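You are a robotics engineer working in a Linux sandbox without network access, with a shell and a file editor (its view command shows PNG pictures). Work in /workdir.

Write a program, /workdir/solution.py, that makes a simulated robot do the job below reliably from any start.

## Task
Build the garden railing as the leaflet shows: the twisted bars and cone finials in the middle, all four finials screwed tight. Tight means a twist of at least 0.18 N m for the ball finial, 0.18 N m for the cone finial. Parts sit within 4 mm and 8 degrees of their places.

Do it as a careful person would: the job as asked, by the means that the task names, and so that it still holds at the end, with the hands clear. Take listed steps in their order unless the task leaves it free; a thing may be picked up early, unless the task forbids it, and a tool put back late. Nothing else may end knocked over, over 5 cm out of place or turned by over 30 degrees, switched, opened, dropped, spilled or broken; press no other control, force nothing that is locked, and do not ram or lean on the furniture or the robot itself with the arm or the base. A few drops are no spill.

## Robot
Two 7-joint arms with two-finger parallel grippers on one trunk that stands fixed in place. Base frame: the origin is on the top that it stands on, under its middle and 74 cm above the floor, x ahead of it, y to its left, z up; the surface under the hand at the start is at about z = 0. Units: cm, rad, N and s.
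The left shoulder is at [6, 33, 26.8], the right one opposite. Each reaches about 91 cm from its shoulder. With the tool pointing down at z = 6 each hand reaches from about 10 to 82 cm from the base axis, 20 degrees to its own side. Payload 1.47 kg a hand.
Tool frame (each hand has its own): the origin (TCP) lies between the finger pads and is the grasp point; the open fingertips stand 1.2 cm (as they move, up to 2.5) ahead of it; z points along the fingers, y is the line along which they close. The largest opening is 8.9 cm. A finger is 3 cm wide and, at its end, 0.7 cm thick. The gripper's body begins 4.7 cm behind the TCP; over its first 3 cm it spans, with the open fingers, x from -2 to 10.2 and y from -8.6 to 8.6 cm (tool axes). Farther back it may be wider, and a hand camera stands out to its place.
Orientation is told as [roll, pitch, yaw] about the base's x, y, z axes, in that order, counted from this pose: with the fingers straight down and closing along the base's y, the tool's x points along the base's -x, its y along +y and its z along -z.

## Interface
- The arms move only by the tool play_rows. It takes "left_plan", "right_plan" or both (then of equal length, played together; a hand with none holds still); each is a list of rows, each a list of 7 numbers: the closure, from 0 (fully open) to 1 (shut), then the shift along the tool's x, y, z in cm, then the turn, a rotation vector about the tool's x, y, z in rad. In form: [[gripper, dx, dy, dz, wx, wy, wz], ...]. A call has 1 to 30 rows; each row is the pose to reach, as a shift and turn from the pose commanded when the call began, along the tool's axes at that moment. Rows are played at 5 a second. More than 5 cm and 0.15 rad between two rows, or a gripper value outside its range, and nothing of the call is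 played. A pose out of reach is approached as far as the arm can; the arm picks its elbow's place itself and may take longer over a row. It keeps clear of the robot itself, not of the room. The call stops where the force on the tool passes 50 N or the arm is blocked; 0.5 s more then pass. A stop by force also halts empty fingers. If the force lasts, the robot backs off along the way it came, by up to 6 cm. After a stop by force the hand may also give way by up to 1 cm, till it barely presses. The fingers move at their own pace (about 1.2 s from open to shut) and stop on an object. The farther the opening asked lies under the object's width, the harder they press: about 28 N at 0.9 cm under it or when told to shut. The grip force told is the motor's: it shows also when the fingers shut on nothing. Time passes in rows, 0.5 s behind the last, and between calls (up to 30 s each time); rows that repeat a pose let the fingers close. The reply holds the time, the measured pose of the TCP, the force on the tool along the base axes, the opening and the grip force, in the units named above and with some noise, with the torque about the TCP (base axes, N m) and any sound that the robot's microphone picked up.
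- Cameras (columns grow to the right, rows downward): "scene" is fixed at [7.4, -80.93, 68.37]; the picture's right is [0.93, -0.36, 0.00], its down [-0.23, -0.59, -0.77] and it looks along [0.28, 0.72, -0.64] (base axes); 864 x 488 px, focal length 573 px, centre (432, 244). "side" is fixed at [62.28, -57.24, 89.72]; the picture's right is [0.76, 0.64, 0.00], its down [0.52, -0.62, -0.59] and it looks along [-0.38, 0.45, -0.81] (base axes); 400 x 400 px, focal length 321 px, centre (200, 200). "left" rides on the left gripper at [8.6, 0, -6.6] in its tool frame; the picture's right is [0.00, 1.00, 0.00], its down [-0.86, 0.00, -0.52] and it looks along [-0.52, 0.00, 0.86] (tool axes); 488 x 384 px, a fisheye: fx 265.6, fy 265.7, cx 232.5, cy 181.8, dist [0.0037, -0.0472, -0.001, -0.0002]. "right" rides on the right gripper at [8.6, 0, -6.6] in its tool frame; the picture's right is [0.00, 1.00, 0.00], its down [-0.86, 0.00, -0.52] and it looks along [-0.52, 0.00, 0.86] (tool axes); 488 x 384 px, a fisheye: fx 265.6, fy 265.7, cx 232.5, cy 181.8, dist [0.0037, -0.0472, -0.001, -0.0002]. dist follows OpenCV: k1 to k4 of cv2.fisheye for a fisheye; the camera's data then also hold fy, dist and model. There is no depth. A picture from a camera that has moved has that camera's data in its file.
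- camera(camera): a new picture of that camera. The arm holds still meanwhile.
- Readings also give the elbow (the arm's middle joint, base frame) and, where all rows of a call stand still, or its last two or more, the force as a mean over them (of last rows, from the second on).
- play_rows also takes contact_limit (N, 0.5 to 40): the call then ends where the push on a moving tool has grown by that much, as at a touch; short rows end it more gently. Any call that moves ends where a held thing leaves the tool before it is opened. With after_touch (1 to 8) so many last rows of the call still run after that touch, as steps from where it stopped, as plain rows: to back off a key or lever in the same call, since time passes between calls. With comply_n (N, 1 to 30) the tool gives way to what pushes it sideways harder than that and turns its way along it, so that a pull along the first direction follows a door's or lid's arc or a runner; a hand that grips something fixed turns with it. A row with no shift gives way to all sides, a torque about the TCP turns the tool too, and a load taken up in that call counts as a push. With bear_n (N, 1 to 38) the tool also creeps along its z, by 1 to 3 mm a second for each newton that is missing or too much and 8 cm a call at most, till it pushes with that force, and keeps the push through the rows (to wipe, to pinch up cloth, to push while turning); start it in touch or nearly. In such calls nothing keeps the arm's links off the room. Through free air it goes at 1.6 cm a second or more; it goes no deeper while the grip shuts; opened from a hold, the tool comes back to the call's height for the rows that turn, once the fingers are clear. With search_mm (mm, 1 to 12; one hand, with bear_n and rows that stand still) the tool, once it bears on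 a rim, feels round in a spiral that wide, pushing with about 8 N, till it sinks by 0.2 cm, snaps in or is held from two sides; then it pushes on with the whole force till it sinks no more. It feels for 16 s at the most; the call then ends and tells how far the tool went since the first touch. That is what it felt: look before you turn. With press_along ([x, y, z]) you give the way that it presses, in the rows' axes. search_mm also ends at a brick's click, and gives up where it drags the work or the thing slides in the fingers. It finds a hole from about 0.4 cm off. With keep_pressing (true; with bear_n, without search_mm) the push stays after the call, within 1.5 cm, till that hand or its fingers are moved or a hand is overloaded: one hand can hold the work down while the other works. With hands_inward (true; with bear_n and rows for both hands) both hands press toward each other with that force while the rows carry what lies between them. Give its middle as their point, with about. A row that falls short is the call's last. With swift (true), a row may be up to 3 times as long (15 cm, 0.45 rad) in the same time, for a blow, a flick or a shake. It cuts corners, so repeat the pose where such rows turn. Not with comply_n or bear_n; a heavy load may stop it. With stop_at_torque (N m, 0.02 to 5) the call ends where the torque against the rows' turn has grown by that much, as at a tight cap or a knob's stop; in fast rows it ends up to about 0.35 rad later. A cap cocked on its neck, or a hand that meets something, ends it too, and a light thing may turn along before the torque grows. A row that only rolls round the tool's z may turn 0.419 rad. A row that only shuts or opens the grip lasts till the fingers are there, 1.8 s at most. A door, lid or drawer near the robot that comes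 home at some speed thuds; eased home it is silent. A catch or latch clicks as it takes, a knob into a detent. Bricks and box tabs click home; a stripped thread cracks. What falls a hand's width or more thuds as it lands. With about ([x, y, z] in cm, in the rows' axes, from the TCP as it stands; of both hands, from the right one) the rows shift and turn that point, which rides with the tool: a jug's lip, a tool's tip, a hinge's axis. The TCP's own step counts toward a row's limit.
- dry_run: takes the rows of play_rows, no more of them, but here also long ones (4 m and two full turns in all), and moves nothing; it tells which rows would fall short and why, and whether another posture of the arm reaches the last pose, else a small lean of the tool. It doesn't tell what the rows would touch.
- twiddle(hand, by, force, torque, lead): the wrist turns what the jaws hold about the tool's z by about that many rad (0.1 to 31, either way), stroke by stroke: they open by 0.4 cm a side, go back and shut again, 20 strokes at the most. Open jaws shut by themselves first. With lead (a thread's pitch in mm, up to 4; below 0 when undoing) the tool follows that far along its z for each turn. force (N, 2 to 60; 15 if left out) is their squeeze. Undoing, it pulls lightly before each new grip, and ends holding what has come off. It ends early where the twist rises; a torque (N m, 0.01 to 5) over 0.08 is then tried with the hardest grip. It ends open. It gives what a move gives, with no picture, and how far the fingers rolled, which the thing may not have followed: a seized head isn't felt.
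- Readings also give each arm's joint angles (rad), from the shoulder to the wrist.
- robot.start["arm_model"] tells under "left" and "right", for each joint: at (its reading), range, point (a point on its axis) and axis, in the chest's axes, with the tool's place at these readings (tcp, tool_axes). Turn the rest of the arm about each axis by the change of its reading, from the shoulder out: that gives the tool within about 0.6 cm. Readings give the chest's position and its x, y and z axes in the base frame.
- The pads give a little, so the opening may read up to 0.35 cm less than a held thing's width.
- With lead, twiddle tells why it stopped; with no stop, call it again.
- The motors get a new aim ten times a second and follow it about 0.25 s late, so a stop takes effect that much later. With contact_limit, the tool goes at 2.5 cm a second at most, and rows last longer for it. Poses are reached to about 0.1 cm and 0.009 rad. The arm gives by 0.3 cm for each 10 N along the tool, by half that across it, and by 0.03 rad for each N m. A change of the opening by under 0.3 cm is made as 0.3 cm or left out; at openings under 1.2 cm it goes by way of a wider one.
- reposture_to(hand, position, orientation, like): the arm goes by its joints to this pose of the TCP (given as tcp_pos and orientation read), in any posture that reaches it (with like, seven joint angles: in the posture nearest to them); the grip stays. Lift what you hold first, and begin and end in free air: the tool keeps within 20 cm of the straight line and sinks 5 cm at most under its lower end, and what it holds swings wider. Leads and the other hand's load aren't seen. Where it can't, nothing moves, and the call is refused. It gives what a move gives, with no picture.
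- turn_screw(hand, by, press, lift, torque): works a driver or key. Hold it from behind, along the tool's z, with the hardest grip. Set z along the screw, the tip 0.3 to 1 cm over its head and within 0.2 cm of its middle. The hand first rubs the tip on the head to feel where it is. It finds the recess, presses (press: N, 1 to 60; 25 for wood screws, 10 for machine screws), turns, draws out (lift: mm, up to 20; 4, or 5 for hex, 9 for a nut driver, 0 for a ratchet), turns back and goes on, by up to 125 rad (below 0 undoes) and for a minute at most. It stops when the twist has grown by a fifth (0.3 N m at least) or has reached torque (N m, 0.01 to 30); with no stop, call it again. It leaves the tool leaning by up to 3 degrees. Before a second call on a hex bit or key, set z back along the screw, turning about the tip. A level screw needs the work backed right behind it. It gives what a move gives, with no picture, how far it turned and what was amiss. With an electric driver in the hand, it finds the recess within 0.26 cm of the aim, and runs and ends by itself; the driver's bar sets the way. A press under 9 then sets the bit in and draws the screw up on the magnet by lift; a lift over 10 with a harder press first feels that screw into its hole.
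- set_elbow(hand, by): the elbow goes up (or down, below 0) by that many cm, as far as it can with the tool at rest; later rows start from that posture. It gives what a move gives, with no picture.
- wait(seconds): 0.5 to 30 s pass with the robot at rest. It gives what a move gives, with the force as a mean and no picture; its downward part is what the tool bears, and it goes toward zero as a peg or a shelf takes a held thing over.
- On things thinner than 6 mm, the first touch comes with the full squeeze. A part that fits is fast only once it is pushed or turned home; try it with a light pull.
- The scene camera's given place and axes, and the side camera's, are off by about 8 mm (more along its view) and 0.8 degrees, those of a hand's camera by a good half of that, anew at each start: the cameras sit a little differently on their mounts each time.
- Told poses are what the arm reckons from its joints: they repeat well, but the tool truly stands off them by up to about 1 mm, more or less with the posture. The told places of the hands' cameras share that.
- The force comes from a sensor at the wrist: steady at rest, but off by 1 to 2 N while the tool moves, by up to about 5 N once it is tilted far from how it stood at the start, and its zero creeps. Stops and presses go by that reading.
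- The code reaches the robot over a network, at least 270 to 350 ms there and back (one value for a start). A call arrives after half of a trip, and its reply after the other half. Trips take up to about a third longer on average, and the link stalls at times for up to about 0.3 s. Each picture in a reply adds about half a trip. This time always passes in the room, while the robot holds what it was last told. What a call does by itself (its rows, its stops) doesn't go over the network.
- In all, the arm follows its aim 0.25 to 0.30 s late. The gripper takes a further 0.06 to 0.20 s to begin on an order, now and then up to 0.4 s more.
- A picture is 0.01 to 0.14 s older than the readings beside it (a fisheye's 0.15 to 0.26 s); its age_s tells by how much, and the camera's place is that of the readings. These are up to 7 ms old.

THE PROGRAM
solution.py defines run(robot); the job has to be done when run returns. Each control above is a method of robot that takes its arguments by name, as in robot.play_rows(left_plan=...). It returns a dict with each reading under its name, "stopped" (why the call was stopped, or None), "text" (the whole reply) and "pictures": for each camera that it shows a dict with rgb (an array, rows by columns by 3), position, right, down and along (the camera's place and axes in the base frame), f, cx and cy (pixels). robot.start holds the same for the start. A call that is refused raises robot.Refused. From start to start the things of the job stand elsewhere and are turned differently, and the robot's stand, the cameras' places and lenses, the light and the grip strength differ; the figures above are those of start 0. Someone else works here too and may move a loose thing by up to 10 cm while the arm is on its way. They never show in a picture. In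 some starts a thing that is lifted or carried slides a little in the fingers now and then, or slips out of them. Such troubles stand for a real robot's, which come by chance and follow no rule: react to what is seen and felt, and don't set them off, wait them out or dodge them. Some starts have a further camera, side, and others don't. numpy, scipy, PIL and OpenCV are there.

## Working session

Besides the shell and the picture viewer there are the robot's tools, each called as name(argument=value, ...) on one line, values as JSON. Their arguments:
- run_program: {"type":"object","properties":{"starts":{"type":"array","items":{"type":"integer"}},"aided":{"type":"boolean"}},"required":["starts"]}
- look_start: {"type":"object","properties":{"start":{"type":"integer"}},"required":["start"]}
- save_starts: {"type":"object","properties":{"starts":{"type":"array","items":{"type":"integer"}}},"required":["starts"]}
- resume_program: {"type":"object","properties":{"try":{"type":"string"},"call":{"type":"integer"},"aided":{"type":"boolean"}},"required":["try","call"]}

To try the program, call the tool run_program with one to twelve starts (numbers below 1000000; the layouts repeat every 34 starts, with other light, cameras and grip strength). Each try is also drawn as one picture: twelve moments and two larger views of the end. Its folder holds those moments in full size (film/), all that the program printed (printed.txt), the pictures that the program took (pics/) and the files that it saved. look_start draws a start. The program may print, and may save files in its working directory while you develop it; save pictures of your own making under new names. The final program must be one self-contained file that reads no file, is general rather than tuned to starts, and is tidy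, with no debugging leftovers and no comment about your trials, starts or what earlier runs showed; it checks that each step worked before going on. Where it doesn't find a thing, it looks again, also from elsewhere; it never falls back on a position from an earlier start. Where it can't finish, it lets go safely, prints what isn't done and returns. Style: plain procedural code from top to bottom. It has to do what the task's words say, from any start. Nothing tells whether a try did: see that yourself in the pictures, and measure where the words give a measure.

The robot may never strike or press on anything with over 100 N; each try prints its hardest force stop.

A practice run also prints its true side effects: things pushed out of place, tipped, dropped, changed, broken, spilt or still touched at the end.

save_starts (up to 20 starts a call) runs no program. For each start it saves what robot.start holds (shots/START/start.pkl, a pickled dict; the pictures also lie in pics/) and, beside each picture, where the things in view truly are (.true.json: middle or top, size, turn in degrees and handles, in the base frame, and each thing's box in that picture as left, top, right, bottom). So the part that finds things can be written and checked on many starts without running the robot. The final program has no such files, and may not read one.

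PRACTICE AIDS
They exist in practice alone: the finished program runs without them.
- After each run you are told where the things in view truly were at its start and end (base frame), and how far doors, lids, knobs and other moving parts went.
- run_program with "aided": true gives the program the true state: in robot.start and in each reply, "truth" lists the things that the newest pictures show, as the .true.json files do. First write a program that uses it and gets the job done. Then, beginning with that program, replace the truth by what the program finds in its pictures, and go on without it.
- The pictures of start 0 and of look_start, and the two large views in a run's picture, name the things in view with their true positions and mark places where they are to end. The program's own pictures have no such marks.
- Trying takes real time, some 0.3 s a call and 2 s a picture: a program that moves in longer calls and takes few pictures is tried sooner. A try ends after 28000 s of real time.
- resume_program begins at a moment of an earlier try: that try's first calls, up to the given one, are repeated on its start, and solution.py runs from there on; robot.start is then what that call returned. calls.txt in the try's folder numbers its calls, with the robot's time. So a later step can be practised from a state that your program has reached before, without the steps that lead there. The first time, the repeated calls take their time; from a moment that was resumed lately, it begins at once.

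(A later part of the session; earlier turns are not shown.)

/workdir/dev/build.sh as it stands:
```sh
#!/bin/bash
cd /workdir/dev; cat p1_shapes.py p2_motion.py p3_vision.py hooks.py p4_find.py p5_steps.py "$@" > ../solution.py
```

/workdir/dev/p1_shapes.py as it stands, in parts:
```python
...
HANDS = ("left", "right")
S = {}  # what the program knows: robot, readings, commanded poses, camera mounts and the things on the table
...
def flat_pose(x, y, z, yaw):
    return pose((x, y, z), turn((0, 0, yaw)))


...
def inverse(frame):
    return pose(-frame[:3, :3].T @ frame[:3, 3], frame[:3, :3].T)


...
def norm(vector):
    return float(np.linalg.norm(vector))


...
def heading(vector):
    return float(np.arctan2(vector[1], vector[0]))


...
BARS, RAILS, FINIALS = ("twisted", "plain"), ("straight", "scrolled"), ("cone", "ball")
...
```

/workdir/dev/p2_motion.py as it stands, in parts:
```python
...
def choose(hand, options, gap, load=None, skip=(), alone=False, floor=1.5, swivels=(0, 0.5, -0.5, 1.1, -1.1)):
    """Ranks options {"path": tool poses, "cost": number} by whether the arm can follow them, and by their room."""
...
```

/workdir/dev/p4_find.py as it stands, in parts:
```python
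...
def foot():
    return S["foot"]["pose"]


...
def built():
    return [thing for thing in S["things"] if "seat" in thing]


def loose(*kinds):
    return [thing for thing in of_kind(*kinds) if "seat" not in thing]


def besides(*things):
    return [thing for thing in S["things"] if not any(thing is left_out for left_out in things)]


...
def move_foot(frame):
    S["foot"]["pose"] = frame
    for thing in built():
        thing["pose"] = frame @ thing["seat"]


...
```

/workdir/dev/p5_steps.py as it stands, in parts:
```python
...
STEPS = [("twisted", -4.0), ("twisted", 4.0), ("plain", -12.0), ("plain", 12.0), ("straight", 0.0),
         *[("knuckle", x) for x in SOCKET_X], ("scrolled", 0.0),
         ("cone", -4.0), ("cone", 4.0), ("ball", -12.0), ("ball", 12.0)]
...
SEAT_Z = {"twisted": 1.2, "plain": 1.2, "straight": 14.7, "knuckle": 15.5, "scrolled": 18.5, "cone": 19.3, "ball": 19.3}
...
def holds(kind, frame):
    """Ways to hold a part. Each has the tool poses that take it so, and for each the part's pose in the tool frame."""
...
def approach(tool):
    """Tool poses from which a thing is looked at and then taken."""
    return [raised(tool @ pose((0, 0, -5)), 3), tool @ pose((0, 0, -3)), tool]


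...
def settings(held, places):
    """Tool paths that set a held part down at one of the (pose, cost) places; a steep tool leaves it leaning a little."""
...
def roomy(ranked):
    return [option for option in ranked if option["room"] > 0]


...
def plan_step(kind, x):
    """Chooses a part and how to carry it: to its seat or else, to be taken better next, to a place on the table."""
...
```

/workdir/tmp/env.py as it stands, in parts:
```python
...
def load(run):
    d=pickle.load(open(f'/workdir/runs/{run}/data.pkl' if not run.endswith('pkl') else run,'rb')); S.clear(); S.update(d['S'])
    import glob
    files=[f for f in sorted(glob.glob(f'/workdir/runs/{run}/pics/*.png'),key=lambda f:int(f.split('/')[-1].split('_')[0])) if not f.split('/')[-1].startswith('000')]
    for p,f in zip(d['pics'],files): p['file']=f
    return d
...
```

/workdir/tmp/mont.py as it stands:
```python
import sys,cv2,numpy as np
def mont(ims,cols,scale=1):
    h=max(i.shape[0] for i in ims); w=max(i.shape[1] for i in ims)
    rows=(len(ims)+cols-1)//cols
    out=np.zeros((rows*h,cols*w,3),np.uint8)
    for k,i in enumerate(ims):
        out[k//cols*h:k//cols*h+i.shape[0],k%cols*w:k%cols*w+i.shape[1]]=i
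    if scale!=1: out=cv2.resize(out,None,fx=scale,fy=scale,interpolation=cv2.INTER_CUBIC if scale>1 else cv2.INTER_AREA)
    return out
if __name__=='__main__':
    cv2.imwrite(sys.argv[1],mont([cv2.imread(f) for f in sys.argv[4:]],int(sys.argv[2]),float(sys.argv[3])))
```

```bash
cd /workdir; sed -n 1,300p dev/p5_steps.py
```

```text
# ---------------------------------------------------------------- planning a carry

STEPS = [("twisted", -4.0), ("twisted", 4.0), ("plain", -12.0), ("plain", 12.0), ("straight", 0.0),
         *[("knuckle", x) for x in SOCKET_X], ("scrolled", 0.0),
         ("cone", -4.0), ("cone", 4.0), ("ball", -12.0), ("ball", 12.0)]
NAMES = {"twisted": "twisted bar", "plain": "plain bar", "straight": "straight rail", "scrolled": "scrolled rail",
         "knuckle": "knuckle", "cone": "cone finial", "ball": "ball finial"}
PIN_TOP, THREAD_START = SOCKET_FLOOR + BAR_LENGTH, 20.0
SEAT_Z = {"twisted": 1.2, "plain": 1.2, "straight": 14.7, "knuckle": 15.5, "scrolled": 18.5, "cone": 19.3, "ball": 19.3}
GRIPS = {  # height of the gripped point on the upright part, its width there, and how far the fingertips go past it
    "twisted": (16.1, 0.8, 2.4), "plain": (16.1, 0.8, 2.4), "straight": (0.4, 2.4, 1.0), "scrolled": (0.4, 2.4, 1.0),
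    "knuckle": (1.5, 2.7, 1.2), "ball": (2.55, 2.7, 0.75), "cone": (2.2, 2.58, 1.2)}
SYMMETRY = {"twisted": 4, "plain": 4, "straight": 2, "scrolled": 2, "knuckle": 12, "ball": 12, "cone": 12}
TWIST = 0.26  # N m to which the finials are screwed


def entry_z(kind):
    return SOCKET_TOP if kind in BARS else PIN_TOP


def hover_z(kind):
    return entry_z(kind) + 1.3 + SLIP * (kind in BARS)


def spins(count):
    return np.arange(count) * 2 * np.pi / count


def grip_on(point, axes, width, bite):
    """The tool pose that has the point between the pads, with the fingertips clear of the table."""
    tool = pose(point, axes) @ pose((0.6 * axes[2, 0], 0, bite - tip_ahead(width)))
    tips = apply(tool, level(rectangle(1.5, width / 2 + 0.7), tip_ahead(width)))
    return raised(tool, max(0.13 - tips[:, 2].min(), 0))


def holds(kind, frame):
    """Ways to hold a part. Each has the tool poses that take it so, and for each the part's pose in the tool frame."""
    height, width, bite = GRIPS[kind]
    ways = []
    if kind in RAILS and lean(frame) > 0.2:
        tools = [grip_on(middle_of(kind, frame), tool_pose((0, 0, 0), heading(frame[:3, 0]) + spin)[:3, :3], width, 1.5) for spin in spins(2)]
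        ways = [{"helds": [inverse(tool) @ frame], "tools": [tool], "cost": 0.0} for tool in tools]
        width = 2.4 * abs(frame[2, 2]) + RAIL_THICK * abs(frame[2, 1])
    elif not lying(frame):
        for tilt in (0, 0.2, -0.2) if kind in RAILS else (0, 0.3, -0.3, 0.6, -0.6):
            deep = bite - 1.2 * abs(tilt) * (kind in BARS)
            turned = [frame @ flat_pose(0, 0, 0, spin) for spin in spins(SYMMETRY[kind])]
            tools = [grip_on(apply(own, (0, 0, height)), own[:3, :3] @ turn((0, tilt, 0)) @ DOWNWARD, width, deep) for own in turned]
            ways.append({"helds": [inverse(tool) @ own for tool, own in zip(tools, turned)], "tools": tools, "cost": 4 * abs(tilt)})
    else:
        tilts = [(0, 1), (0, -1), (0.4, -1), (0.56, -1), (0.5, 1), (0.95, 1), (1.05, 1), (1.15, 1)]
        if kind in BARS:
            height, width, tilts = 9.5, 1.35, [(0.55, 1), (0.8, 1), (1.0, 1)]
        ends = [frame] + [frame @ pose((0, 0, KNUCKLE_HIGH), DOWNWARD)] * (kind == "knuckle")
        for (tilt, camera_side), end in [(tilt, end) for tilt in tilts for end in ends]:
            axes = tool_pose((0, 0, 0), heading(end[:3, 2]), tilt)[:3, :3] * (camera_side, camera_side, 1)
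            tool = grip_on(apply(end, (0, 0, height)), axes, width, 1.1)
            own = inverse(tool) @ end
            spin = heading(own[1, :2]) - np.pi / 2
            ways.append({"helds": [own @ flat_pose(0, 0, 0, spin - wrap(spin, np.pi / 2) * (kind in BARS))], "tools": [tool], "cost": 0.0})
    return [dict(way, kind=kind, height=height, width=width, open=width + 2.6) for way in ways]


def approach(tool):
    """Tool poses from which a thing is looked at and then taken."""
    return [raised(tool @ pose((0, 0, -5)), 3), tool @ pose((0, 0, -3)), tool]


def sightings(tool):
    """Tool poses from which the seat shows on either side of the held part."""
    across = tool[:3, 1]
    back = np.cross(across, UP) * np.sign(np.cross(across, UP) @ (tool[:3, 0] + 0.5 * tool[:3, 2]))
    return [shifted(tool, -2.5 * back + side * 3.0 * across) for side in (1, -1)]


def seatings(kind, held, x):
    """Tool paths that show the seat from both sides, and then bring the held part into it."""
    if kind in FINIALS and held[2, 2] > -0.99 or kind in RAILS and abs(held[1, 2]) > 0.2:
        return []
    options = []
    for spin in spins(SYMMETRY[kind]):
        seat = foot() @ flat_pose(x, 0, THREAD_START if kind in FINIALS else SEAT_Z[kind], spin)
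        seated = seat @ inverse(held)
        above = raised(seated, hover_z(kind) - seat[2, 3])
        strokes = [seated @ flat_pose(0, 0, 0, angle) for angle in (0.9, -0.9) if kind in FINIALS]
        options.append({"path": [*sightings(above), above, *strokes, seated], "spin": spin,
                        "cost": 0.5 * abs(np.cos(spin)) * (kind not in RAILS)})
    return options


def settings(held, places):
    """Tool paths that set a held part down at one of the (pose, cost) places; a steep tool leaves it leaning a little."""
    options = []
    for frame, cost in places:
        tool = frame @ inverse(held)
        extra = max(lean(tool @ pose(axes=DOWNWARD)) - (1.12 if tool[2, 0] > 0 else 0.56), 0)
        if extra < 0.14:
            hinge = np.cross(tool[:3, 2], -UP)
            tip = pose(frame[:3, 3] + UP * 1.15 * np.sin(extra), turn(hinge / max(norm(hinge), 1e-9) * extra))
            tool = tip @ shifted(tool, -frame[:3, 3])
            options.append({"path": [raised(tool, 4), tool @ pose((0, 0, -4)), tool], "cost": cost + 5 * extra, "frame": frame})
    return options


def plan_carry(thing, places, deliveries):
    """Hands and holds with which the thing can be taken at one of the (pose, cost) places, and delivered; best first."""
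    plans = []
    by_hold = zip(*[holds(thing["kind"], frame) for frame, _ in places])
    for same in sorted(by_hold, key=lambda same: same[0]["cost"]):
        hold = same[0]
        if any(plan["sure"] and plan["cost"] < hold["cost"] for plan in plans):
            break
        paths = deliveries(hold["helds"][0])
        grips = [{"path": approach(tool), "held": held, "cost": cost, "frame": frame}
                 for each, (frame, cost) in zip(same, places) for tool, held in zip(each["tools"], each["helds"])]
        for hand in HANDS if paths else ():
            takes = roomy(choose(hand, grips, hold["open"], skip=[thing], alone=True))
            gives = takes and roomy(choose(hand, paths, hold["width"] + 1, skip=[thing], alone=True))
            if gives:
                sure = all(best["room"] > 0.55 and not failures(hand, best) for best in (takes[0], gives[0]))
                plans.append(dict(hold, hand=hand, takes=takes, sure=sure,
                                  score=takes[0]["score"] + gives[0]["score"] - hold["cost"] - 0.5 * (hand != S["busy"])))
    return sorted(plans, key=lambda plan: -plan["score"])


def roomy(ranked):
    return [option for option in ranked if option["room"] > 0]


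def free_places(thing, rest):
    """Places on free parts of the table, with their costs, for the thing resting in this pose."""
    far, right, left = S["edges"]
    spots = np.array([(a, b, 1.5) for a in np.arange(14, min(far, 80) - 8, 4) for b in np.arange(right + 10, left - 9, 4)])
    room = box_distance(fixtures([thing]) + column("left") + column("right"), spots)
    reach = np.min([abs(np.linalg.norm((spots - shoulder(hand))[:, :2], axis=1) - 40) for hand in HANDS], 0)
    cost = np.linalg.norm(spots - thing["pose"][:3, 3], axis=1) / 25 - np.minimum(room, 12) / 3 + reach / 20
    cost += 100 * ((room < 4.5) | (reach > 19))
    body, places = load_spheres(thing["kind"], rest), []
    while len(places) < 80 and cost.min() < 50:
        k = cost.argmin()
        frames = [flat_pose(*spots[k, :2], 0, spin) for spin in spins(12)]
        places += [(frame @ rest, cost[k]) for frame in frames
                   if (box_distance(fixtures([thing]), apply(frame, body[:, :3])) - body[:, 3]).min() > 2.5]
        cost[np.linalg.norm(spots - spots[k], axis=1) < 9] = 100
    return [(frame, price - places[0][1]) for frame, price in places]


def good_places(thing, rest, deliveries):
    """The free places from which the thing, resting in this pose, could be taken on."""
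    places = free_places(thing, rest)
    symmetric = thing["kind"] in PROFILES and not lying(rest)
    plans = plan_carry(thing, places[::12] if symmetric else places, deliveries) if places else []
    good = [take["frame"] for plan in plans for take in plan["takes"] if take["room"] > 0.6]
    return [(frame, cost) for frame, cost in places
            if any(apart(frame, each)[0] < 0.1 and (symmetric or apart(frame, each)[1] < 0.1) for each in good)]


def plan_step(kind, x):
    """Chooses a part and how to carry it: to its seat or else, to be taken better next, to a place on the table."""
    def to_seat(held):
        return seatings(kind, held, x)

    things = sorted(loose(kind), key=lambda thing: norm(thing["pose"][:3, 3] - apply(foot(), (x, 0, 0))))
    direct = [(thing, plan) for thing in things for plan in plan_carry(thing, [(thing["pose"], 0)], to_seat)[:1]]
    if direct:
        return max(direct, key=lambda pair: pair[1]["score"])
    for thing in things if kind not in BARS else ():
        here, middle = [(thing["pose"], 0)], middle_of(kind, thing["pose"])
        as_it_is = shifted(thing["pose"], (-middle[0], -middle[1], -apply(thing["pose"], SHAPES[kind]["points"])[:, 2].min()))
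        places = upright = good_places(thing, np.eye(4), to_seat)
        if kind in RAILS:
            places = [(frame @ flat_pose(0, 0, 0, -heading(as_it_is[:3, 0])) @ as_it_is, cost) for frame, cost in upright]
        plans = plan_carry(thing, here, lambda held: settings(held, places))
        if not plans and kind in PROFILES and lying(as_it_is):
            places = good_places(thing, as_it_is, lambda held: settings(held, upright))
            plans = plan_carry(thing, here, lambda held: settings(held, places) if abs(held[2, 2]) < 0.3 else [])
        if plans:
            return thing, dict(plans[0], places=places)
    raise Stuck(f"neither hand can bring a {NAMES[kind]} to its place")


# ---------------------------------------------------------------- taking a part and setting it down

def recognise(thing, view):
    """Fits the thing in a close picture. Returns whether it is there as thought, and rests as thought."""
    kind, before = thing["kind"], thing["pose"]
    views = [without(view, drawn(besides(thing)))]
    frame, quality = refit(kind, before, views, (10, 6, 4, 3, 2, 2))
    share = overlap(views, kind, frame) if kind in PROFILES else 1
    debug("refit", kind, frame[:3, 3] - before[:3, 3], round(lean(frame), 2), round(quality, 2), round(share, 2))
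    if quality > 0.4 and share > 0.65:
        thing["pose"] = frame
        return True
    if kind in PROFILES:
        spots = [spot for spot in peaks(charter([unblocked(views[0])])(TINT_OF[kind], 1.3), outside([]), 4, 0.3)
                 if norm(spot - middle_of(kind, before)) < 6]
        for score, _, frame in [identify([kind], spot, views) for spot in spots[:1]]:
            if score > 0.7:
                thing["pose"] = frame
                return False
    raise Astray(f"the {NAMES[kind]} is not where it was")


def withdraw(hand, by):
    slide(hand, S["aim"][hand] @ pose((0, 0, -3)), step=1.0)
    slide(hand, raised(S["aim"][hand], by))


def take(thing, plan):
    """Grips the thing and lifts it. Returns the hold, or None if it has to be planned anew."""
    hand, kind = plan["hand"], thing["kind"]
    employ(hand)
    set_gap(hand, plan["open"])
    option = go(plan["takes"])
    if option is None:
        return None
    label("take " + kind)
    own = inverse(thing["pose"]) @ option["path"][-1]
    for k in range(2):
        if slide(hand, approach(thing["pose"] @ own)[k], contact_limit=8) or not recognise(thing, look(hand)):
            return None
    tr(kind, thing["pose"][:3, 3])
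    grip = thing["pose"] @ own
    grip = raised(grip, max(0.13 - apply(grip, level(rectangle(1.5, plan["width"] / 2 + 0.7), tip_ahead(plan["width"])))[:, 2].min(), 0))
    blocked = slide(hand, raised(grip, 0.8), step=0.5, contact_limit=5) or slide(hand, grip, step=0.2, contact_limit=4)
    if blocked and apart(tool_now(hand), grip)[0] > 0.45 or abs(set_gap(hand, 0) - plan["width"]) > 0.45:
        say("bad grip", hand)
        blame(option)
        set_gap(hand, plan["open"])
        withdraw(hand, 3)
        return None
    say("grip", hand)
    deeper = (tool_now(hand)[2, 3] - (thing["pose"] @ own)[2, 3]) * UP
    S["hold"] = dict(plan, thing=thing, source=tool_now(hand), held=shifted(option["held"], -grip[:3, :3].T @ deeper))
    way = thing["pose"][:3, 2] if kind in BARS and not lying(thing["pose"]) else UP
    thing["pose"] = None
    slide(hand, shifted(grip, way * (5 + SLIP * (kind in BARS))), step=1.0)
    check_hold()
    return S["hold"]


def check_hold():
    if gap_now(S["hold"]["hand"]) < 0.4:
        raise Astray(f"the {NAMES[S['hold']['kind']]} has left the fingers")


def carry(hold, options):
    """Takes the held part to the first pose of the best option, and returns that."""
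    load = load_spheres(hold["kind"], hold["held"])
    option = go(choose(hold["hand"], options, hold["width"] + 1), load)
    if option is None:
        raise Astray(f"there is no way for the {NAMES[hold['kind']]}")
    return option


def release(hold, by=2.6):
    set_gap(hold["hand"], hold["width"] + by)
    S["hold"] = None


def land(hold, tool):
    """Lowers the held part onto the table or block, where it rests with the tool at this pose, and lets go."""
    hand = hold["hand"]
    if not slide(hand, raised(tool, 0.9), step=0.3, contact_limit=4):
        slide(hand, raised(tool, -0.4), step=0.08, contact_limit=2.5)
    say(f"landed {tool_now(hand)[2, 3] - tool[2, 3]:.2f}", hand)
    check_hold()
    release(hold)
    withdraw(hand, 4)


def set_down(hold):
    label("set " + hold["kind"])
    option = carry(hold, settings(hold["held"], hold["places"]))
    land(hold, option["path"][-1])
    frame = option["frame"]
    hold["thing"]["pose"] = flat_pose(*frame[:2, 3], 0, heading(frame[:3, 0])) if hold["kind"] in RAILS else frame


def give_back():
    """Puts what is still in the fingers back where it was taken."""
    hold = S["hold"]
    if hold:
        try:
            check_hold()
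            carry(hold, [{"path": [raised(hold["source"], 5 + SLIP), hold["source"]], "cost": 0}])
            land(hold, hold["source"])
        except Astray:
            slide(hold["hand"], raised(S["aim"][hold["hand"]], -held_height(hold) * (gap_now(hold["hand"]) > 0.4)), step=0.3, contact_limit=4)
            release(hold)
            withdraw(hold["hand"], 4)


# ---------------------------------------------------------------- putting a part in its place

def held_pose(hold):
    return tool_now(hold["hand"]) @ hold["held"]
```

```bash
cd /workdir; sed -n 300,600p dev/p5_steps.py; cat tmp/plan_test.py tmp/env.py
```

```text
def held_height(hold):
    return held_pose(hold)[2, 3]


def lower(hold, height, step=0.08, limit=2.5):
    """Lowers the held part till its foot is at this height. Returns whether it touched something before."""
    hand = hold["hand"]
    touched = slide(hand, raised(S["aim"][hand], height - held_height(hold)), step=step, contact_limit=limit)
    check_hold()
    return bool(touched)


def lift(hold, height):
    slide(hold["hand"], raised(S["aim"][hold["hand"]], height - held_height(hold)), step=1.0)
    check_hold()


def measure_held(hold, views):
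    """Fits the part's pose in the fingers anew, leaving its height as it is."""
    kind, tool = hold["kind"], views[0]["tool"]
    views = [without(view, drawn(S["things"])) for view in views]
    about, back = hold["held"] @ pose((0, 0, hold["height"])), pose((0, 0, -hold["height"]))

    def attempt(depth, pitch):
        x, quality = fit(lambda x: [(view, view["tool"] @ nudged(about, x) @ back) for view in views], SHAPES[kind],
                         (0.3, 0.3, depth, 0.01, pitch, 0.01 if kind in RAILS else 1e-4))
        debug("held", kind, x, round(quality, 2))
        return x, quality

    x, quality = attempt(0.3 if kind in PROFILES or kind in RAILS else 1e-4, 0.05)
    if abs(x[2]) < 0.4 or hold.get("gauged"):
        x, quality = attempt(1e-4, 0.05 if kind not in PROFILES or abs(x[4]) > 0.07 else 0.003)
    if quality > 0.25:
        hold["held"] = nudged(about, x) @ back


def measure_seat(hold, views, x):
    """Fits the railing anew, and returns the frame of the foot as it is best taken for this seat."""
    kind = hold["kind"]
    views = [without(view, [(SHAPES[kind], view["tool"] @ hold["held"])]) for view in views]
    if not find_railing(views):
        raise Astray("the railing is not where it was")
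    if kind in BARS:
        return fit_pose([without(view, drawn(besides(S["foot"]))) for view in views], SHAPES["foot"], foot(),
                        (0.2, 0.2, 0, 0, 0, 0.02), (3, 2, 2))[0]
    shifts = []
    for place in (-4, 4) if kind in RAILS else (x,):
        pin = foot() @ pose((place, 0, SOCKET_FLOOR))
        found, quality = fit_pose(views, SHAPES["pin"], pin, (0.15, 0.15, 0, 0, 0, 0), (4, 3, 2, 2))
        debug("pin", (inverse(pin) @ found)[:2, 3], round(quality, 2))
        shifts += [found[:3, 3] - pin[:3, 3]] * (quality > 0.4)
    return shifted(foot(), np.mean(shifts, 0)) if shifts else foot()


def sight(hold, x, spin):
    """Looks at the held part and its seat from two sides. Returns the seat."""
    hand, kind, views = hold["hand"], hold["kind"], []
    for spot in sightings(foot() @ flat_pose(x, 0, hover_z(kind), spin) @ inverse(hold["held"])):
        slide(hand, spot)
        pause()
        views.append(look(hand))
    check_hold()
    measure_held(hold, views)
    return measure_seat(hold, views, x) @ flat_pose(x, 0, SEAT_Z[kind], spin)


def come_over(hold, seat):
    """Brings the held part's foot down to just over the rim of a seat. Returns whether it touched something before."""
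    hand, entry = hold["hand"], entry_z(hold["kind"])
    slide(hand, raised(seat, hover_z(hold["kind"]) - seat[2, 3]) @ inverse(hold["held"]))
    for height, step in ((entry + 0.9, 0.2), (entry + 0.3, 0.1)):
        miss = np.r_[seat[:2, 3], height] - held_pose(hold)[:3, 3]
        if slide(hand, shifted(S["aim"][hand], miss), step=step, contact_limit=3):
            check_hold()
            return True
    debug("over", (inverse(seat) @ held_pose(hold))[:2, 3])
    return False


def gauge(hold, seat):
    """Touches the rim of the seat with the part, a little off its middle, to learn how low the part is in the fingers."""
    hand, entry = hold["hand"], entry_z(hold["kind"])
    aside = S["aim"][hand][:3, 1] * (0.9 if hold["kind"] in BARS else 0.6)
    if come_over(hold, shifted(seat, aside)):
        lift(hold, held_height(hold) + 0.5)
    if lower(hold, min(held_height(hold) - 1.0, entry - 0.6), 0.06, 2):
        slid = held_height(hold) - entry
        debug("gauge", round(slid, 2), reading(hand, "contact_force"))
        hold.update(held=shifted(hold["held"], -slid * tool_now(hand)[2, :3]), gauged=True)
    lift(hold, hover_z(hold["kind"]))


def press(hold, rolls=(0, 0, 0), **how):
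    """Bears down on the held part while it is turned about its axis by these angles."""
    hand, part = hold["hand"], S["aim"][hold["hand"]] @ hold["held"]
    play(hand, [part @ flat_pose(0, 0, 0, roll) @ inverse(hold["held"]) for roll in rolls],
         bear_n=5, press_along=[float(v) for v in -S["aim"][hand][2, :3]], **how)
    say(f"press {held_height(hold):.2f}", hand)
    check_hold()


def enter(hold, seat):
    """Lowers the held part over the rim of its seat, feeling for the way in if need be. Returns whether it went in."""
    kind, entry = hold["kind"], entry_z(hold["kind"])
    inside = entry - (0.11 if kind in FINIALS else 0.45)
    early = come_over(hold, seat)
    tr(kind, seat[:3, 3])
    if not early:
        lower(hold, entry - 0.8, 0.06 if kind in FINIALS else 0.08)
    say(f"in {held_height(hold) - entry:.2f}", hold["hand"])
    if early or held_height(hold) > entry + 0.3:
        hold["gauged"] = False
        return False
    if held_height(hold) > inside:
        press(hold, search_mm=3)
    return held_height(hold) < inside


def push_home(hold):
    """Lowers a part that has entered its seat as far as it goes. Returns whether that is all the way."""
    kind = hold["kind"]
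    wiggle = np.array([1, 0, -1, 0, 1, 0, -1, 0]) * (0.01 if kind in RAILS else 0.1)
    for help_it in ({"search_mm": 2}, {"rolls": wiggle}, None):
        lower(hold, SEAT_Z[kind] - 0.4, 0.2, 5)
        say(f"down {held_height(hold) - SEAT_Z[kind]:.2f}", hold["hand"])
        if held_height(hold) < SEAT_Z[kind] + 0.35:
            return True
        if help_it:
            press(hold, **help_it)
    return False


def screw(hold):
    """Turns a finial that sits on its pin until it is tight. Returns whether it got tight."""
    hand, kind = hold["hand"], hold["kind"]
    axis, yaw = held_pose(hold)[:2, 3], heading(-tool_now(hand)[:2, 0])
    height = THREAD_START + GRIPS[kind][0] - GRIPS[kind][2] + tip_ahead(hold["width"])
    label("screw")
    for _ in range(7):
        reply = keep(S["robot"].twiddle(hand=hand, by=12.5, force=15, torque=TWIST, lead=0.1))
        S["aim"][hand], S["closure"][hand], S["hold"] = tool_now(hand), 1 - gap_now(hand) / OPEN, None
        say("twiddle", hand)
        look(hand)
        tr(kind, np.r_[axis, 21])
        if reply["stopped"]:
            return "torque asked" in reply["stopped"]
        slide(hand, tool_pose((*axis, height), yaw), step=0.2, contact_limit=6)
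    return False


def inspect(kind, x):
    """Looks at a seat from the side. Returns the pose of the part that is there, or None."""
    seat, best = foot() @ pose((x, 0, SEAT_Z[kind])), (None, 0.45)
    model = SHAPES[kind]
    if kind in BARS:
        model = dict(model, points=np.maximum(model["points"], (-1, -1, 9)))
    label("check " + kind)
    across = heading(foot()[:3, 1])
    yaws = sorted(across + np.array([0, 0.5, -0.5, np.pi, np.pi + 0.5, np.pi - 0.5]),
                  key=lambda yaw: abs(wrap(yaw - heading(-S["aim"][S["busy"]][:2, 0]))))
    for first in (0, 3):
        views = view_of(np.r_[seat[:2, 3], 18], (22, 27, 33), np.roll(yaws, first), (-0.3, 0))
        if views and fit_railing([without(views[0], [(SHAPES[kind], seat)])], foot()):
            seat = foot() @ pose((x, 0, SEAT_Z[kind]))
        views = [without(view, drawn(besides(S["foot"], *built()))) for view in views]
        for rise in (0, 0.7, 1.4, 2.1, 2.8, 3.5) if views else ():
            frame, quality = fit_pose(views, model, raised(seat, rise), (0.05, 0.05, 0.3, 0, 0.02 * (kind in RAILS), 0), (4, 3, 2, 2))
            debug("check", kind, (inverse(seat) @ frame)[:3, 3], round(quality, 2))
            if quality > best[1] + 0.1 * (rise > 0):
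                best = (frame, quality)
        tr(kind, seat[:3, 3])
        if best[0] is not None:
            break
    return best[0]


def put(hold, x):
    """Carries the held part to its seat, fixes it there and checks it. Returns whether it is in place."""
    hand, kind, thing = hold["hand"], hold["kind"], hold["thing"]
    label("put " + kind)
    option = carry(hold, seatings(kind, hold["held"], x))
    for attempt in range(5):
        seat = sight(hold, x, option["spin"])
        if not hold.get("gauged") and (attempt or kind in BARS + FINIALS):
            gauge(hold, shifted(seat, 0 * UP))
            seat = sight(hold, x, option["spin"])
        if enter(hold, seat):
            break
        lift(hold, hover_z(kind))
    else:
        blame(option)
        raise Astray(f"the {NAMES[kind]} does not go in")
    fixed = screw(hold) if kind in FINIALS else push_home(hold)
    release(hold, 1.6)
    thing["pose"] = seat
    slide(hand, raised(S["aim"][hand], PIN_TOP + 9.5 - S["aim"][hand][2, 3]))
    found = inspect(kind, x)
    if found is None:
        raise Astray(f"the {NAMES[kind]} is not in its seat")
    thing["pose"] = found
    if abs(found[2, 3] - SEAT_Z[kind]) < (0.6 if fixed else 0.3) and (fixed or kind not in FINIALS):
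        thing["seat"] = flat_pose(x, 0, SEAT_Z[kind], 0)
        move_foot(foot())
    return "seat" in thing


# ---------------------------------------------------------------- the job

def build_in(kind, x):
    """Does one step of the leaflet, looking the table over again whenever something has gone astray."""
    stale = False
    for _ in range(12):
        try:
            if stale or not loose(kind):
                survey(kind)
                stale = False
            if not loose(kind):
                raise Stuck(f"no loose {NAMES[kind]} is found")
            thing, plan = plan_step(kind, x)
            debug("PLAN", kind, x, plan["hand"], round(plan["score"], 1), plan["cost"], "places" in plan, thing["pose"][:3, 3])
            hold = take(thing, plan)
            if hold and "places" in hold:
                set_down(hold)
            elif hold and put(hold, x):
                return
        except Astray as trouble:
            print(f"{trouble}; looking again")
            debug("ASTRAY", trouble)
            give_back()
            stale = True
    raise Stuck(f"the {NAMES[kind]} cannot be fitted")


def get_bearings():
    for _ in range(3):
        try:
            return first_survey()
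        except Astray as trouble:
            print(f"{trouble}; looking again")
    raise Stuck("the foot rail is not found")


def run(robot):
    robot = Spy(robot)
    S.clear()
    S.update(robot=robot, reply=robot.start, arm={}, things=[], room=[], failed=[], hold=None, busy="left",
             mount={hand: np.zeros(6) for hand in HANDS}, parked=dict.fromkeys(HANDS, False), closure=dict.fromkeys(HANDS, 0.0))
    S["aim"] = {hand: tool_now(hand) for hand in HANDS}
    load_arms(robot.start)
    todo = list(STEPS)
    try:
        get_bearings()
        while todo:
            build_in(*todo[0])
            del todo[0]
        print("The railing is built and all four finials are tight.")
    except Stuck as trouble:
        give_back()
        print(f"Stopped: {trouble}. Not done: {', '.join(NAMES[kind] for kind, _ in todo)}.")
    finally:
        dev_save()
    for hand in (S["busy"], other(S["busy"])):
        park(hand)
exec(open('/workdir/tmp/env.py').read())
import os
for run in sys.argv[1:]:
    f=f'/workdir/data/S_{run}.pkl'
    if os.path.exists(f): S.clear(); S.update(pickle.load(open(f,'rb')))
    else: offline_survey(run); pickle.dump(dict(S),open(f,'wb'))
    out=[]; t0=time.time()
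    for kind,x in STEPS:
        o=kind[:2]+':'
        try:
            for _ in range(4):
                thing,plan=plan_step(kind,x); o+=f"{plan['hand'][0]}{plan['takes'][0]['room']:.1f}{'t'*int(plan['cost'])}"
                if 'places' not in plan: break
                opt=roomy(choose(plan['hand'],settings(plan['takes'][0]['held'],plan['places']),plan['width']+1,skip=[thing],alone=True))[0]
                fr=opt['frame']; thing['pose']=flat_pose(*fr[:2, 3], 0, heading(fr[:3, 0])) if kind in RAILS else fr; o+='>' if lean(fr)>.2 else '^'
        except Stuck as e: o+='NONE'; thing=loose(kind)[0]
        out.append(o); thing['seat']=flat_pose(x,0,SEAT_Z[kind],0); move_foot(foot())
    print(run[-3:],' '.join(out),round(time.time()-t0),flush=True)
import sys,pickle
sys.path.insert(0,'/workdir/tmp')
src=''.join(open(f'/workdir/dev/{n}').read() for n in open('/workdir/dev/parts.txt').read().split())
exec(src)
from mont import mont
def load(run):
    d=pickle.load(open(f'/workdir/runs/{run}/data.pkl' if not run.endswith('pkl') else run,'rb')); S.clear(); S.update(d['S'])
    import glob
    files=[f for f in sorted(glob.glob(f'/workdir/runs/{run}/pics/*.png'),key=lambda f:int(f.split('/')[-1].split('_')[0])) if not f.split('/')[-1].startswith('000')]
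    for p,f in zip(d['pics'],files): p['file']=f
    return d
def rgb_of(p): return p['rgb'] if 'rgb' in p else cv2.imread(p['file'])[:,:,::-1].copy()
def view_of(p):
    v=dict(p,rgb=rgb_of(p)); v['image']=cv2.GaussianBlur(np.float32(v['rgb']),(0,0),.6); v['free']=np.ones(v['image'].shape[:2],np.uint8)
    if v['hand']: remount(v)
    return v
def overlay(v,items,box=None,sc=3,g=.7):
    x0,y0,x1,y1=box or (0,0,v['rgb'].shape[1],v['rgb'].shape[0])
    im=np.uint8(255*(v['rgb'][y0:y1,x0:x1,::-1]/255.)**g); im=cv2.resize(im,None,fx=sc,fy=sc,interpolation=cv2.INTER_CUBIC)
    for it in items:
        if isinstance(it,np.ndarray): px=project(v,it)
        else:
            m=outline(v,apply(it[1],it[0]['points']),it[0])
            if not m: continue
            px=m[3]
        for p in px:
            q=((p-(x0,y0)+.5)*sc-.5)
            if abs(q).max()<1e4: cv2.circle(im,(int(q[0]*16),int(q[1]*16)),16,(0,255,0),-1,cv2.LINE_AA,4)
    return im
def save(ims,cols): cv2.imwrite('/workdir/tmp/a.png',mont(ims,cols,1))
def truths(d):
    allt={}
    for T in [d['start'].get('truth',[])]+[p['truth'] or [] for p in d['pics']]:
        for t in T: allt[t['name'],tuple(np.round(np.array(t['centre'])/2)) if t['name'] not in ('foot rail','railing leaflet','bar block','rail rest') else 0]=t
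    out=[]
    for t in allt.values():
        if not any(u['name']==t['name'] and norm(np.array(u['centre'])-t['centre'])<1 for u in out): out.append(t)
    return out
SURVEY=[136,137,138,139,140,141,142,144,145,153,157,158]
KIND={'foot rail':'foot','plain bar':'plain','twisted bar':'twisted','copper knuckle':'knuckle','straight rail':'straight','scrolled rail':'scrolled','ball finial':'ball','cone finial':'cone','bar block':'block','rail rest':'rest','railing leaflet':'leaflet'}
HALF={'foot':2.3,'plain':9.5,'twisted':9.5,'knuckle':1.5,'straight':.4,'scrolled':1.6,'ball':1.95,'cone':2.75,'block':2,'rest':.6,'leaflet':13.3}
LOG=[]
def debug(*a): LOG.append(a)
def offline_survey(run):
    d=load(run); S.update(things=[],edges=(100,-90,75),failed=[],busy='left',parked=dict.fromkeys(HANDS,True),mount={h:np.zeros(6) for h in HANDS})
    views=[view_of(p) for p in d['pics'][:8] if p['label']=='over']
    frame, score = match(charter([unblocked(view) for view in views]), TEMPLATES["leaflet"], outside([]), 2 * np.pi, 120)
    S["things"].append({"kind": "leaflet", "pose": frame}); chart = charter([unblocked(view) for view in views]); S["edges"] = table_edges(chart)
    S["foot"] = {"kind": "foot", "pose": match(chart, TEMPLATES["foot"], outside([]))[0]}; S["things"].append(S["foot"])
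    calibrate(views); take_stock(views); S["room"] = fence(*S["edges"]); return d,views
```

View /workdir/start0/pics/000_scene.png

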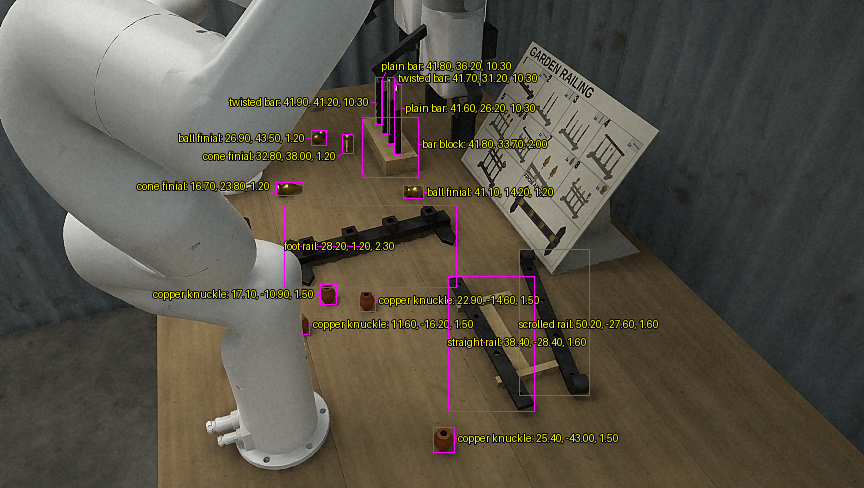

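```bash
cd /workdir; bash dev/build.sh; python3 -c "import solution"; cat tmp/pics.py; ls data
```

```text
exec(open('/workdir/tmp/env.py').read())
import re
d=load(sys.argv[1]); ims=[]
box=tuple(map(int,sys.argv[5].split(','))) if len(sys.argv)>5 else (0,0,488,384); g=float(sys.argv[6]) if len(sys.argv)>6 else .8
sel=sys.argv[2]
for i,p in enumerate(d['pics']):
    if (i in eval(f'list(np.r_[{sel}])') if re.match(r'^[\d,:]+$',sel) else re.search(sel,p['label'])):
        im=np.uint8(255*(rgb_of(p)[box[1]:box[3],box[0]:box[2],::-1]/255.)**g); im=cv2.resize(im,None,fx=float(sys.argv[4]),fy=float(sys.argv[4]),interpolation=cv2.INTER_AREA if float(sys.argv[4])<1 else cv2.INTER_CUBIC)
        cv2.putText(im,f"{i} {p['hand'][0]} {p['label']}",(3,14),0,.5,(0,0,255),1); ims.append(im)
save(ims,int(sys.argv[3]))
S_012_start136.pkl
S_012_start137.pkl
S_012_start138.pkl
S_012_start139.pkl
S_012_start140.pkl
S_012_start141.pkl
S_012_start142.pkl
S_012_start144.pkl
S_012_start145.pkl
S_012_start153.pkl
S_012_start157.pkl
S_012_start158.pkl
cal0.pkl
cal17.pkl
cal2.pkl
cal6.pkl
close0.pkl
truth.pkl
```

```bash
cd /workdir; cat > tmp/diag.py <<'EOF'
exec(open('/workdir/tmp/env.py').read())
import os
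np.set_printoptions(precision=2,suppress=True,linewidth=200)
for run in sys.argv[1:]:
    S.clear(); S.update(pickle.load(open(f'/workdir/data/S_012_start{run}.pkl','rb')))
    print(run,'foot',foot()[:2,3],round(heading(foot()[:3,0]),2), 'edges',S['edges'])
    for kind,x in STEPS:
        try:
            for _ in range(4):
                thing,plan=plan_step(kind,x)
                if 'places' not in plan: break
                opt=roomy(choose(plan['hand'],settings(plan['takes'][0]['held'],plan['places']),plan['width']+1,skip=[thing],alone=True))[0]
                fr=opt['frame']; thing['pose']=flat_pose(*fr[:2, 3], 0, heading(fr[:3, 0])) if kind in RAILS else fr
        except Stuck as e:
            thing=loose(kind)[0]
            for thing in loose(kind):
                print('  NONE',kind,thing['pose'][:3,3],'axis',thing['pose'][:3,2],'x',thing['pose'][:3,0],'in foot',(inverse(foot())@thing['pose'])[:2,3], 'near',sorted([(round(norm(t['pose'][:2,3]-thing['pose'][:2,3]),1),t['kind']) for t in besides(thing,*built())])[:2])
                for hand in HANDS:
                    o=[]
                    for h in holds(kind,thing['pose']):
                        r=choose(hand,[{'path':approach(t),'cost':0} for t in h['tools']],h['open'],skip=[thing],alone=True)
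                        o.append(round(float(max(x['room'] for x in r)),1) if r else None)
                    print('     ',hand,o)
        thing['seat']=flat_pose(x,0,SEAT_Z[kind],0); move_foot(foot())
EOF
(python3 tmp/diag.py 136 137 138 141 > tmp/o1.txt 2>&1 &) ; python3 tmp/diag.py 140 153 158 > tmp/o2.txt 2>&1; sleep 20; cat tmp/o1.txt tmp/o2.txt
```

```text
140 foot [ 23.51 -11.97] 1.57 edges [np.float64(73.0), np.float64(-83.0), np.float64(58.5)]
  NONE cone [24.4  31.12  1.7 ] axis [-0.64  0.74 -0.19] x [ 0.12 -0.14 -0.98] in foot [43.09 -1.  ] near [(9.0, 'ball'), (20.1, 'ball')]
      left [None, None, None, None, None, None, None, None]
      right [-1.1, -1.1, None, None, None, None, None, None]
153 foot [42.02 15.62] 0.16 edges [np.float64(100.0), np.float64(-49.5), np.float64(41.0)]
  NONE scrolled [ 6.71 16.48  0.21] axis [ 0.   -0.02  1.  ] x [0.95 0.3  0.01] in foot [-34.72   6.49] near [(35.3, 'foot'), (53.0, 'cone')]
      left [None, None, None]
      right [-1.1, -1.9, -1.9]
158 foot [ 25.58 -18.25] 1.48 edges [np.float64(78.0), np.float64(-88.5), np.float64(53.5)]
  NONE cone [18.68 23.83  1.7 ] axis [-0.91 -0.36 -0.19] x [ 0.17  0.07 -0.98] in foot [41.33 10.51] near [(6.9, 'ball'), (16.1, 'ball')]
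      left [None, None, None, None, None, -0.7, None, None]
      right [-3.1, -3.1, -5.0, -3.6, -4.3, -3.6, -4.2, -4.7]
```

```bash
cd /workdir; sleep 30; cat tmp/o1.txt; python3 - <<'EOF'
import pickle,numpy as np
T=pickle.load(open('data/truth.pkl','rb'))
print(type(T)); 
k=list(T)[0]; print(k, T[k] if not isinstance(T[k],list) else T[k][:2])
EOF
```

```text
136 foot [28.07  1.17] 0.08 edges [np.float64(78.0), np.float64(-68.5), np.float64(73.0)]
  NONE ball [27.85 45.18  1.2 ] axis [-0.57 -0.82  0.05] x [-0.03 -0.04 -1.  ] in foot [ 3.26 43.88] near [(17.4, 'block'), (44.0, 'foot')]
      left [-0.6, -0.6, None, None, None, None, None, None]
      right [None, None, -3.5, -4.4, -3.8, -5.2, -5.6, -5.8]
137 foot [27.58 -2.38] 2.88 edges [np.float64(77.5), np.float64(-78.0), np.float64(62.5)]
  NONE cone [17.76 35.77  1.7 ] axis [ 0.41 -0.89 -0.19] x [-0.08  0.17 -0.98] in foot [ 19.22 -34.39] near [(10.5, 'ball'), (19.5, 'ball')]
      left [None, None, -8.3, -0.0, -0.7, None, -0.1, -0.9]
      right [-5.1, -5.1, -2.2, -1.8, -1.9, -1.6, -1.6, -1.6]
138 foot [28.21 -7.69] 1.59 edges [np.float64(78.5), np.float64(-78.0), np.float64(62.5)]
  NONE ball [11.71 15.9   1.2 ] axis [0.18 0.98 0.05] x [ 0.01  0.05 -1.  ] in foot [23.86 16.11] near [(28.8, 'foot'), (32.5, 'block')]
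      left [None, None, None, None, None, None, None, None]
      right [-0.6, -2.3, -7.3, -8.7, -8.3, None, None, None]
141 foot [28.49 -7.06] 1.57 edges [np.float64(78.0), np.float64(-78.0), np.float64(63.0)]
  NONE scrolled [ 52.51 -12.58  -0.11] axis [0.03 0.   1.  ] x [-0.02  1.   -0.  ] in foot [ -5.6  -24.01] near [(13.1, 'leaflet'), (24.7, 'foot')]
      left [-0.9, -0.8, -0.8]
      right [-0.9, -0.8, -0.8]
  NONE ball [11.01 15.39  1.2 ] axis [0.01 1.   0.05] x [ 0.    0.05 -1.  ] in foot [22.51 17.41] near [(28.5, 'block'), (28.5, 'foot')]
      left [None, None, None, None, None, None, None, None]
      right [-0.9, -3.9, -9.9, -11.0, -10.9, None, None, None]
<class 'dict'>
0 [{'name': 'foot rail', 'centre': [28.2, 1.2, 2.3], 'size': [32.0, 13.6, 4.6], 'yaw': -176.0, 'tilt': 0, 'foot_top_z': [0.0, 4.6], 'box': [189, 170, 280, 230]}, {'name': 'plain bar', 'centre': [41.8, 36.2, 10.3], 'size': [1.2, 1.2, 19.0], 'yaw': -91.0, 'tilt': 0, 'foot_top_z': [0.8, 19.8], 'box': [318, 117, 334, 153]}]
```

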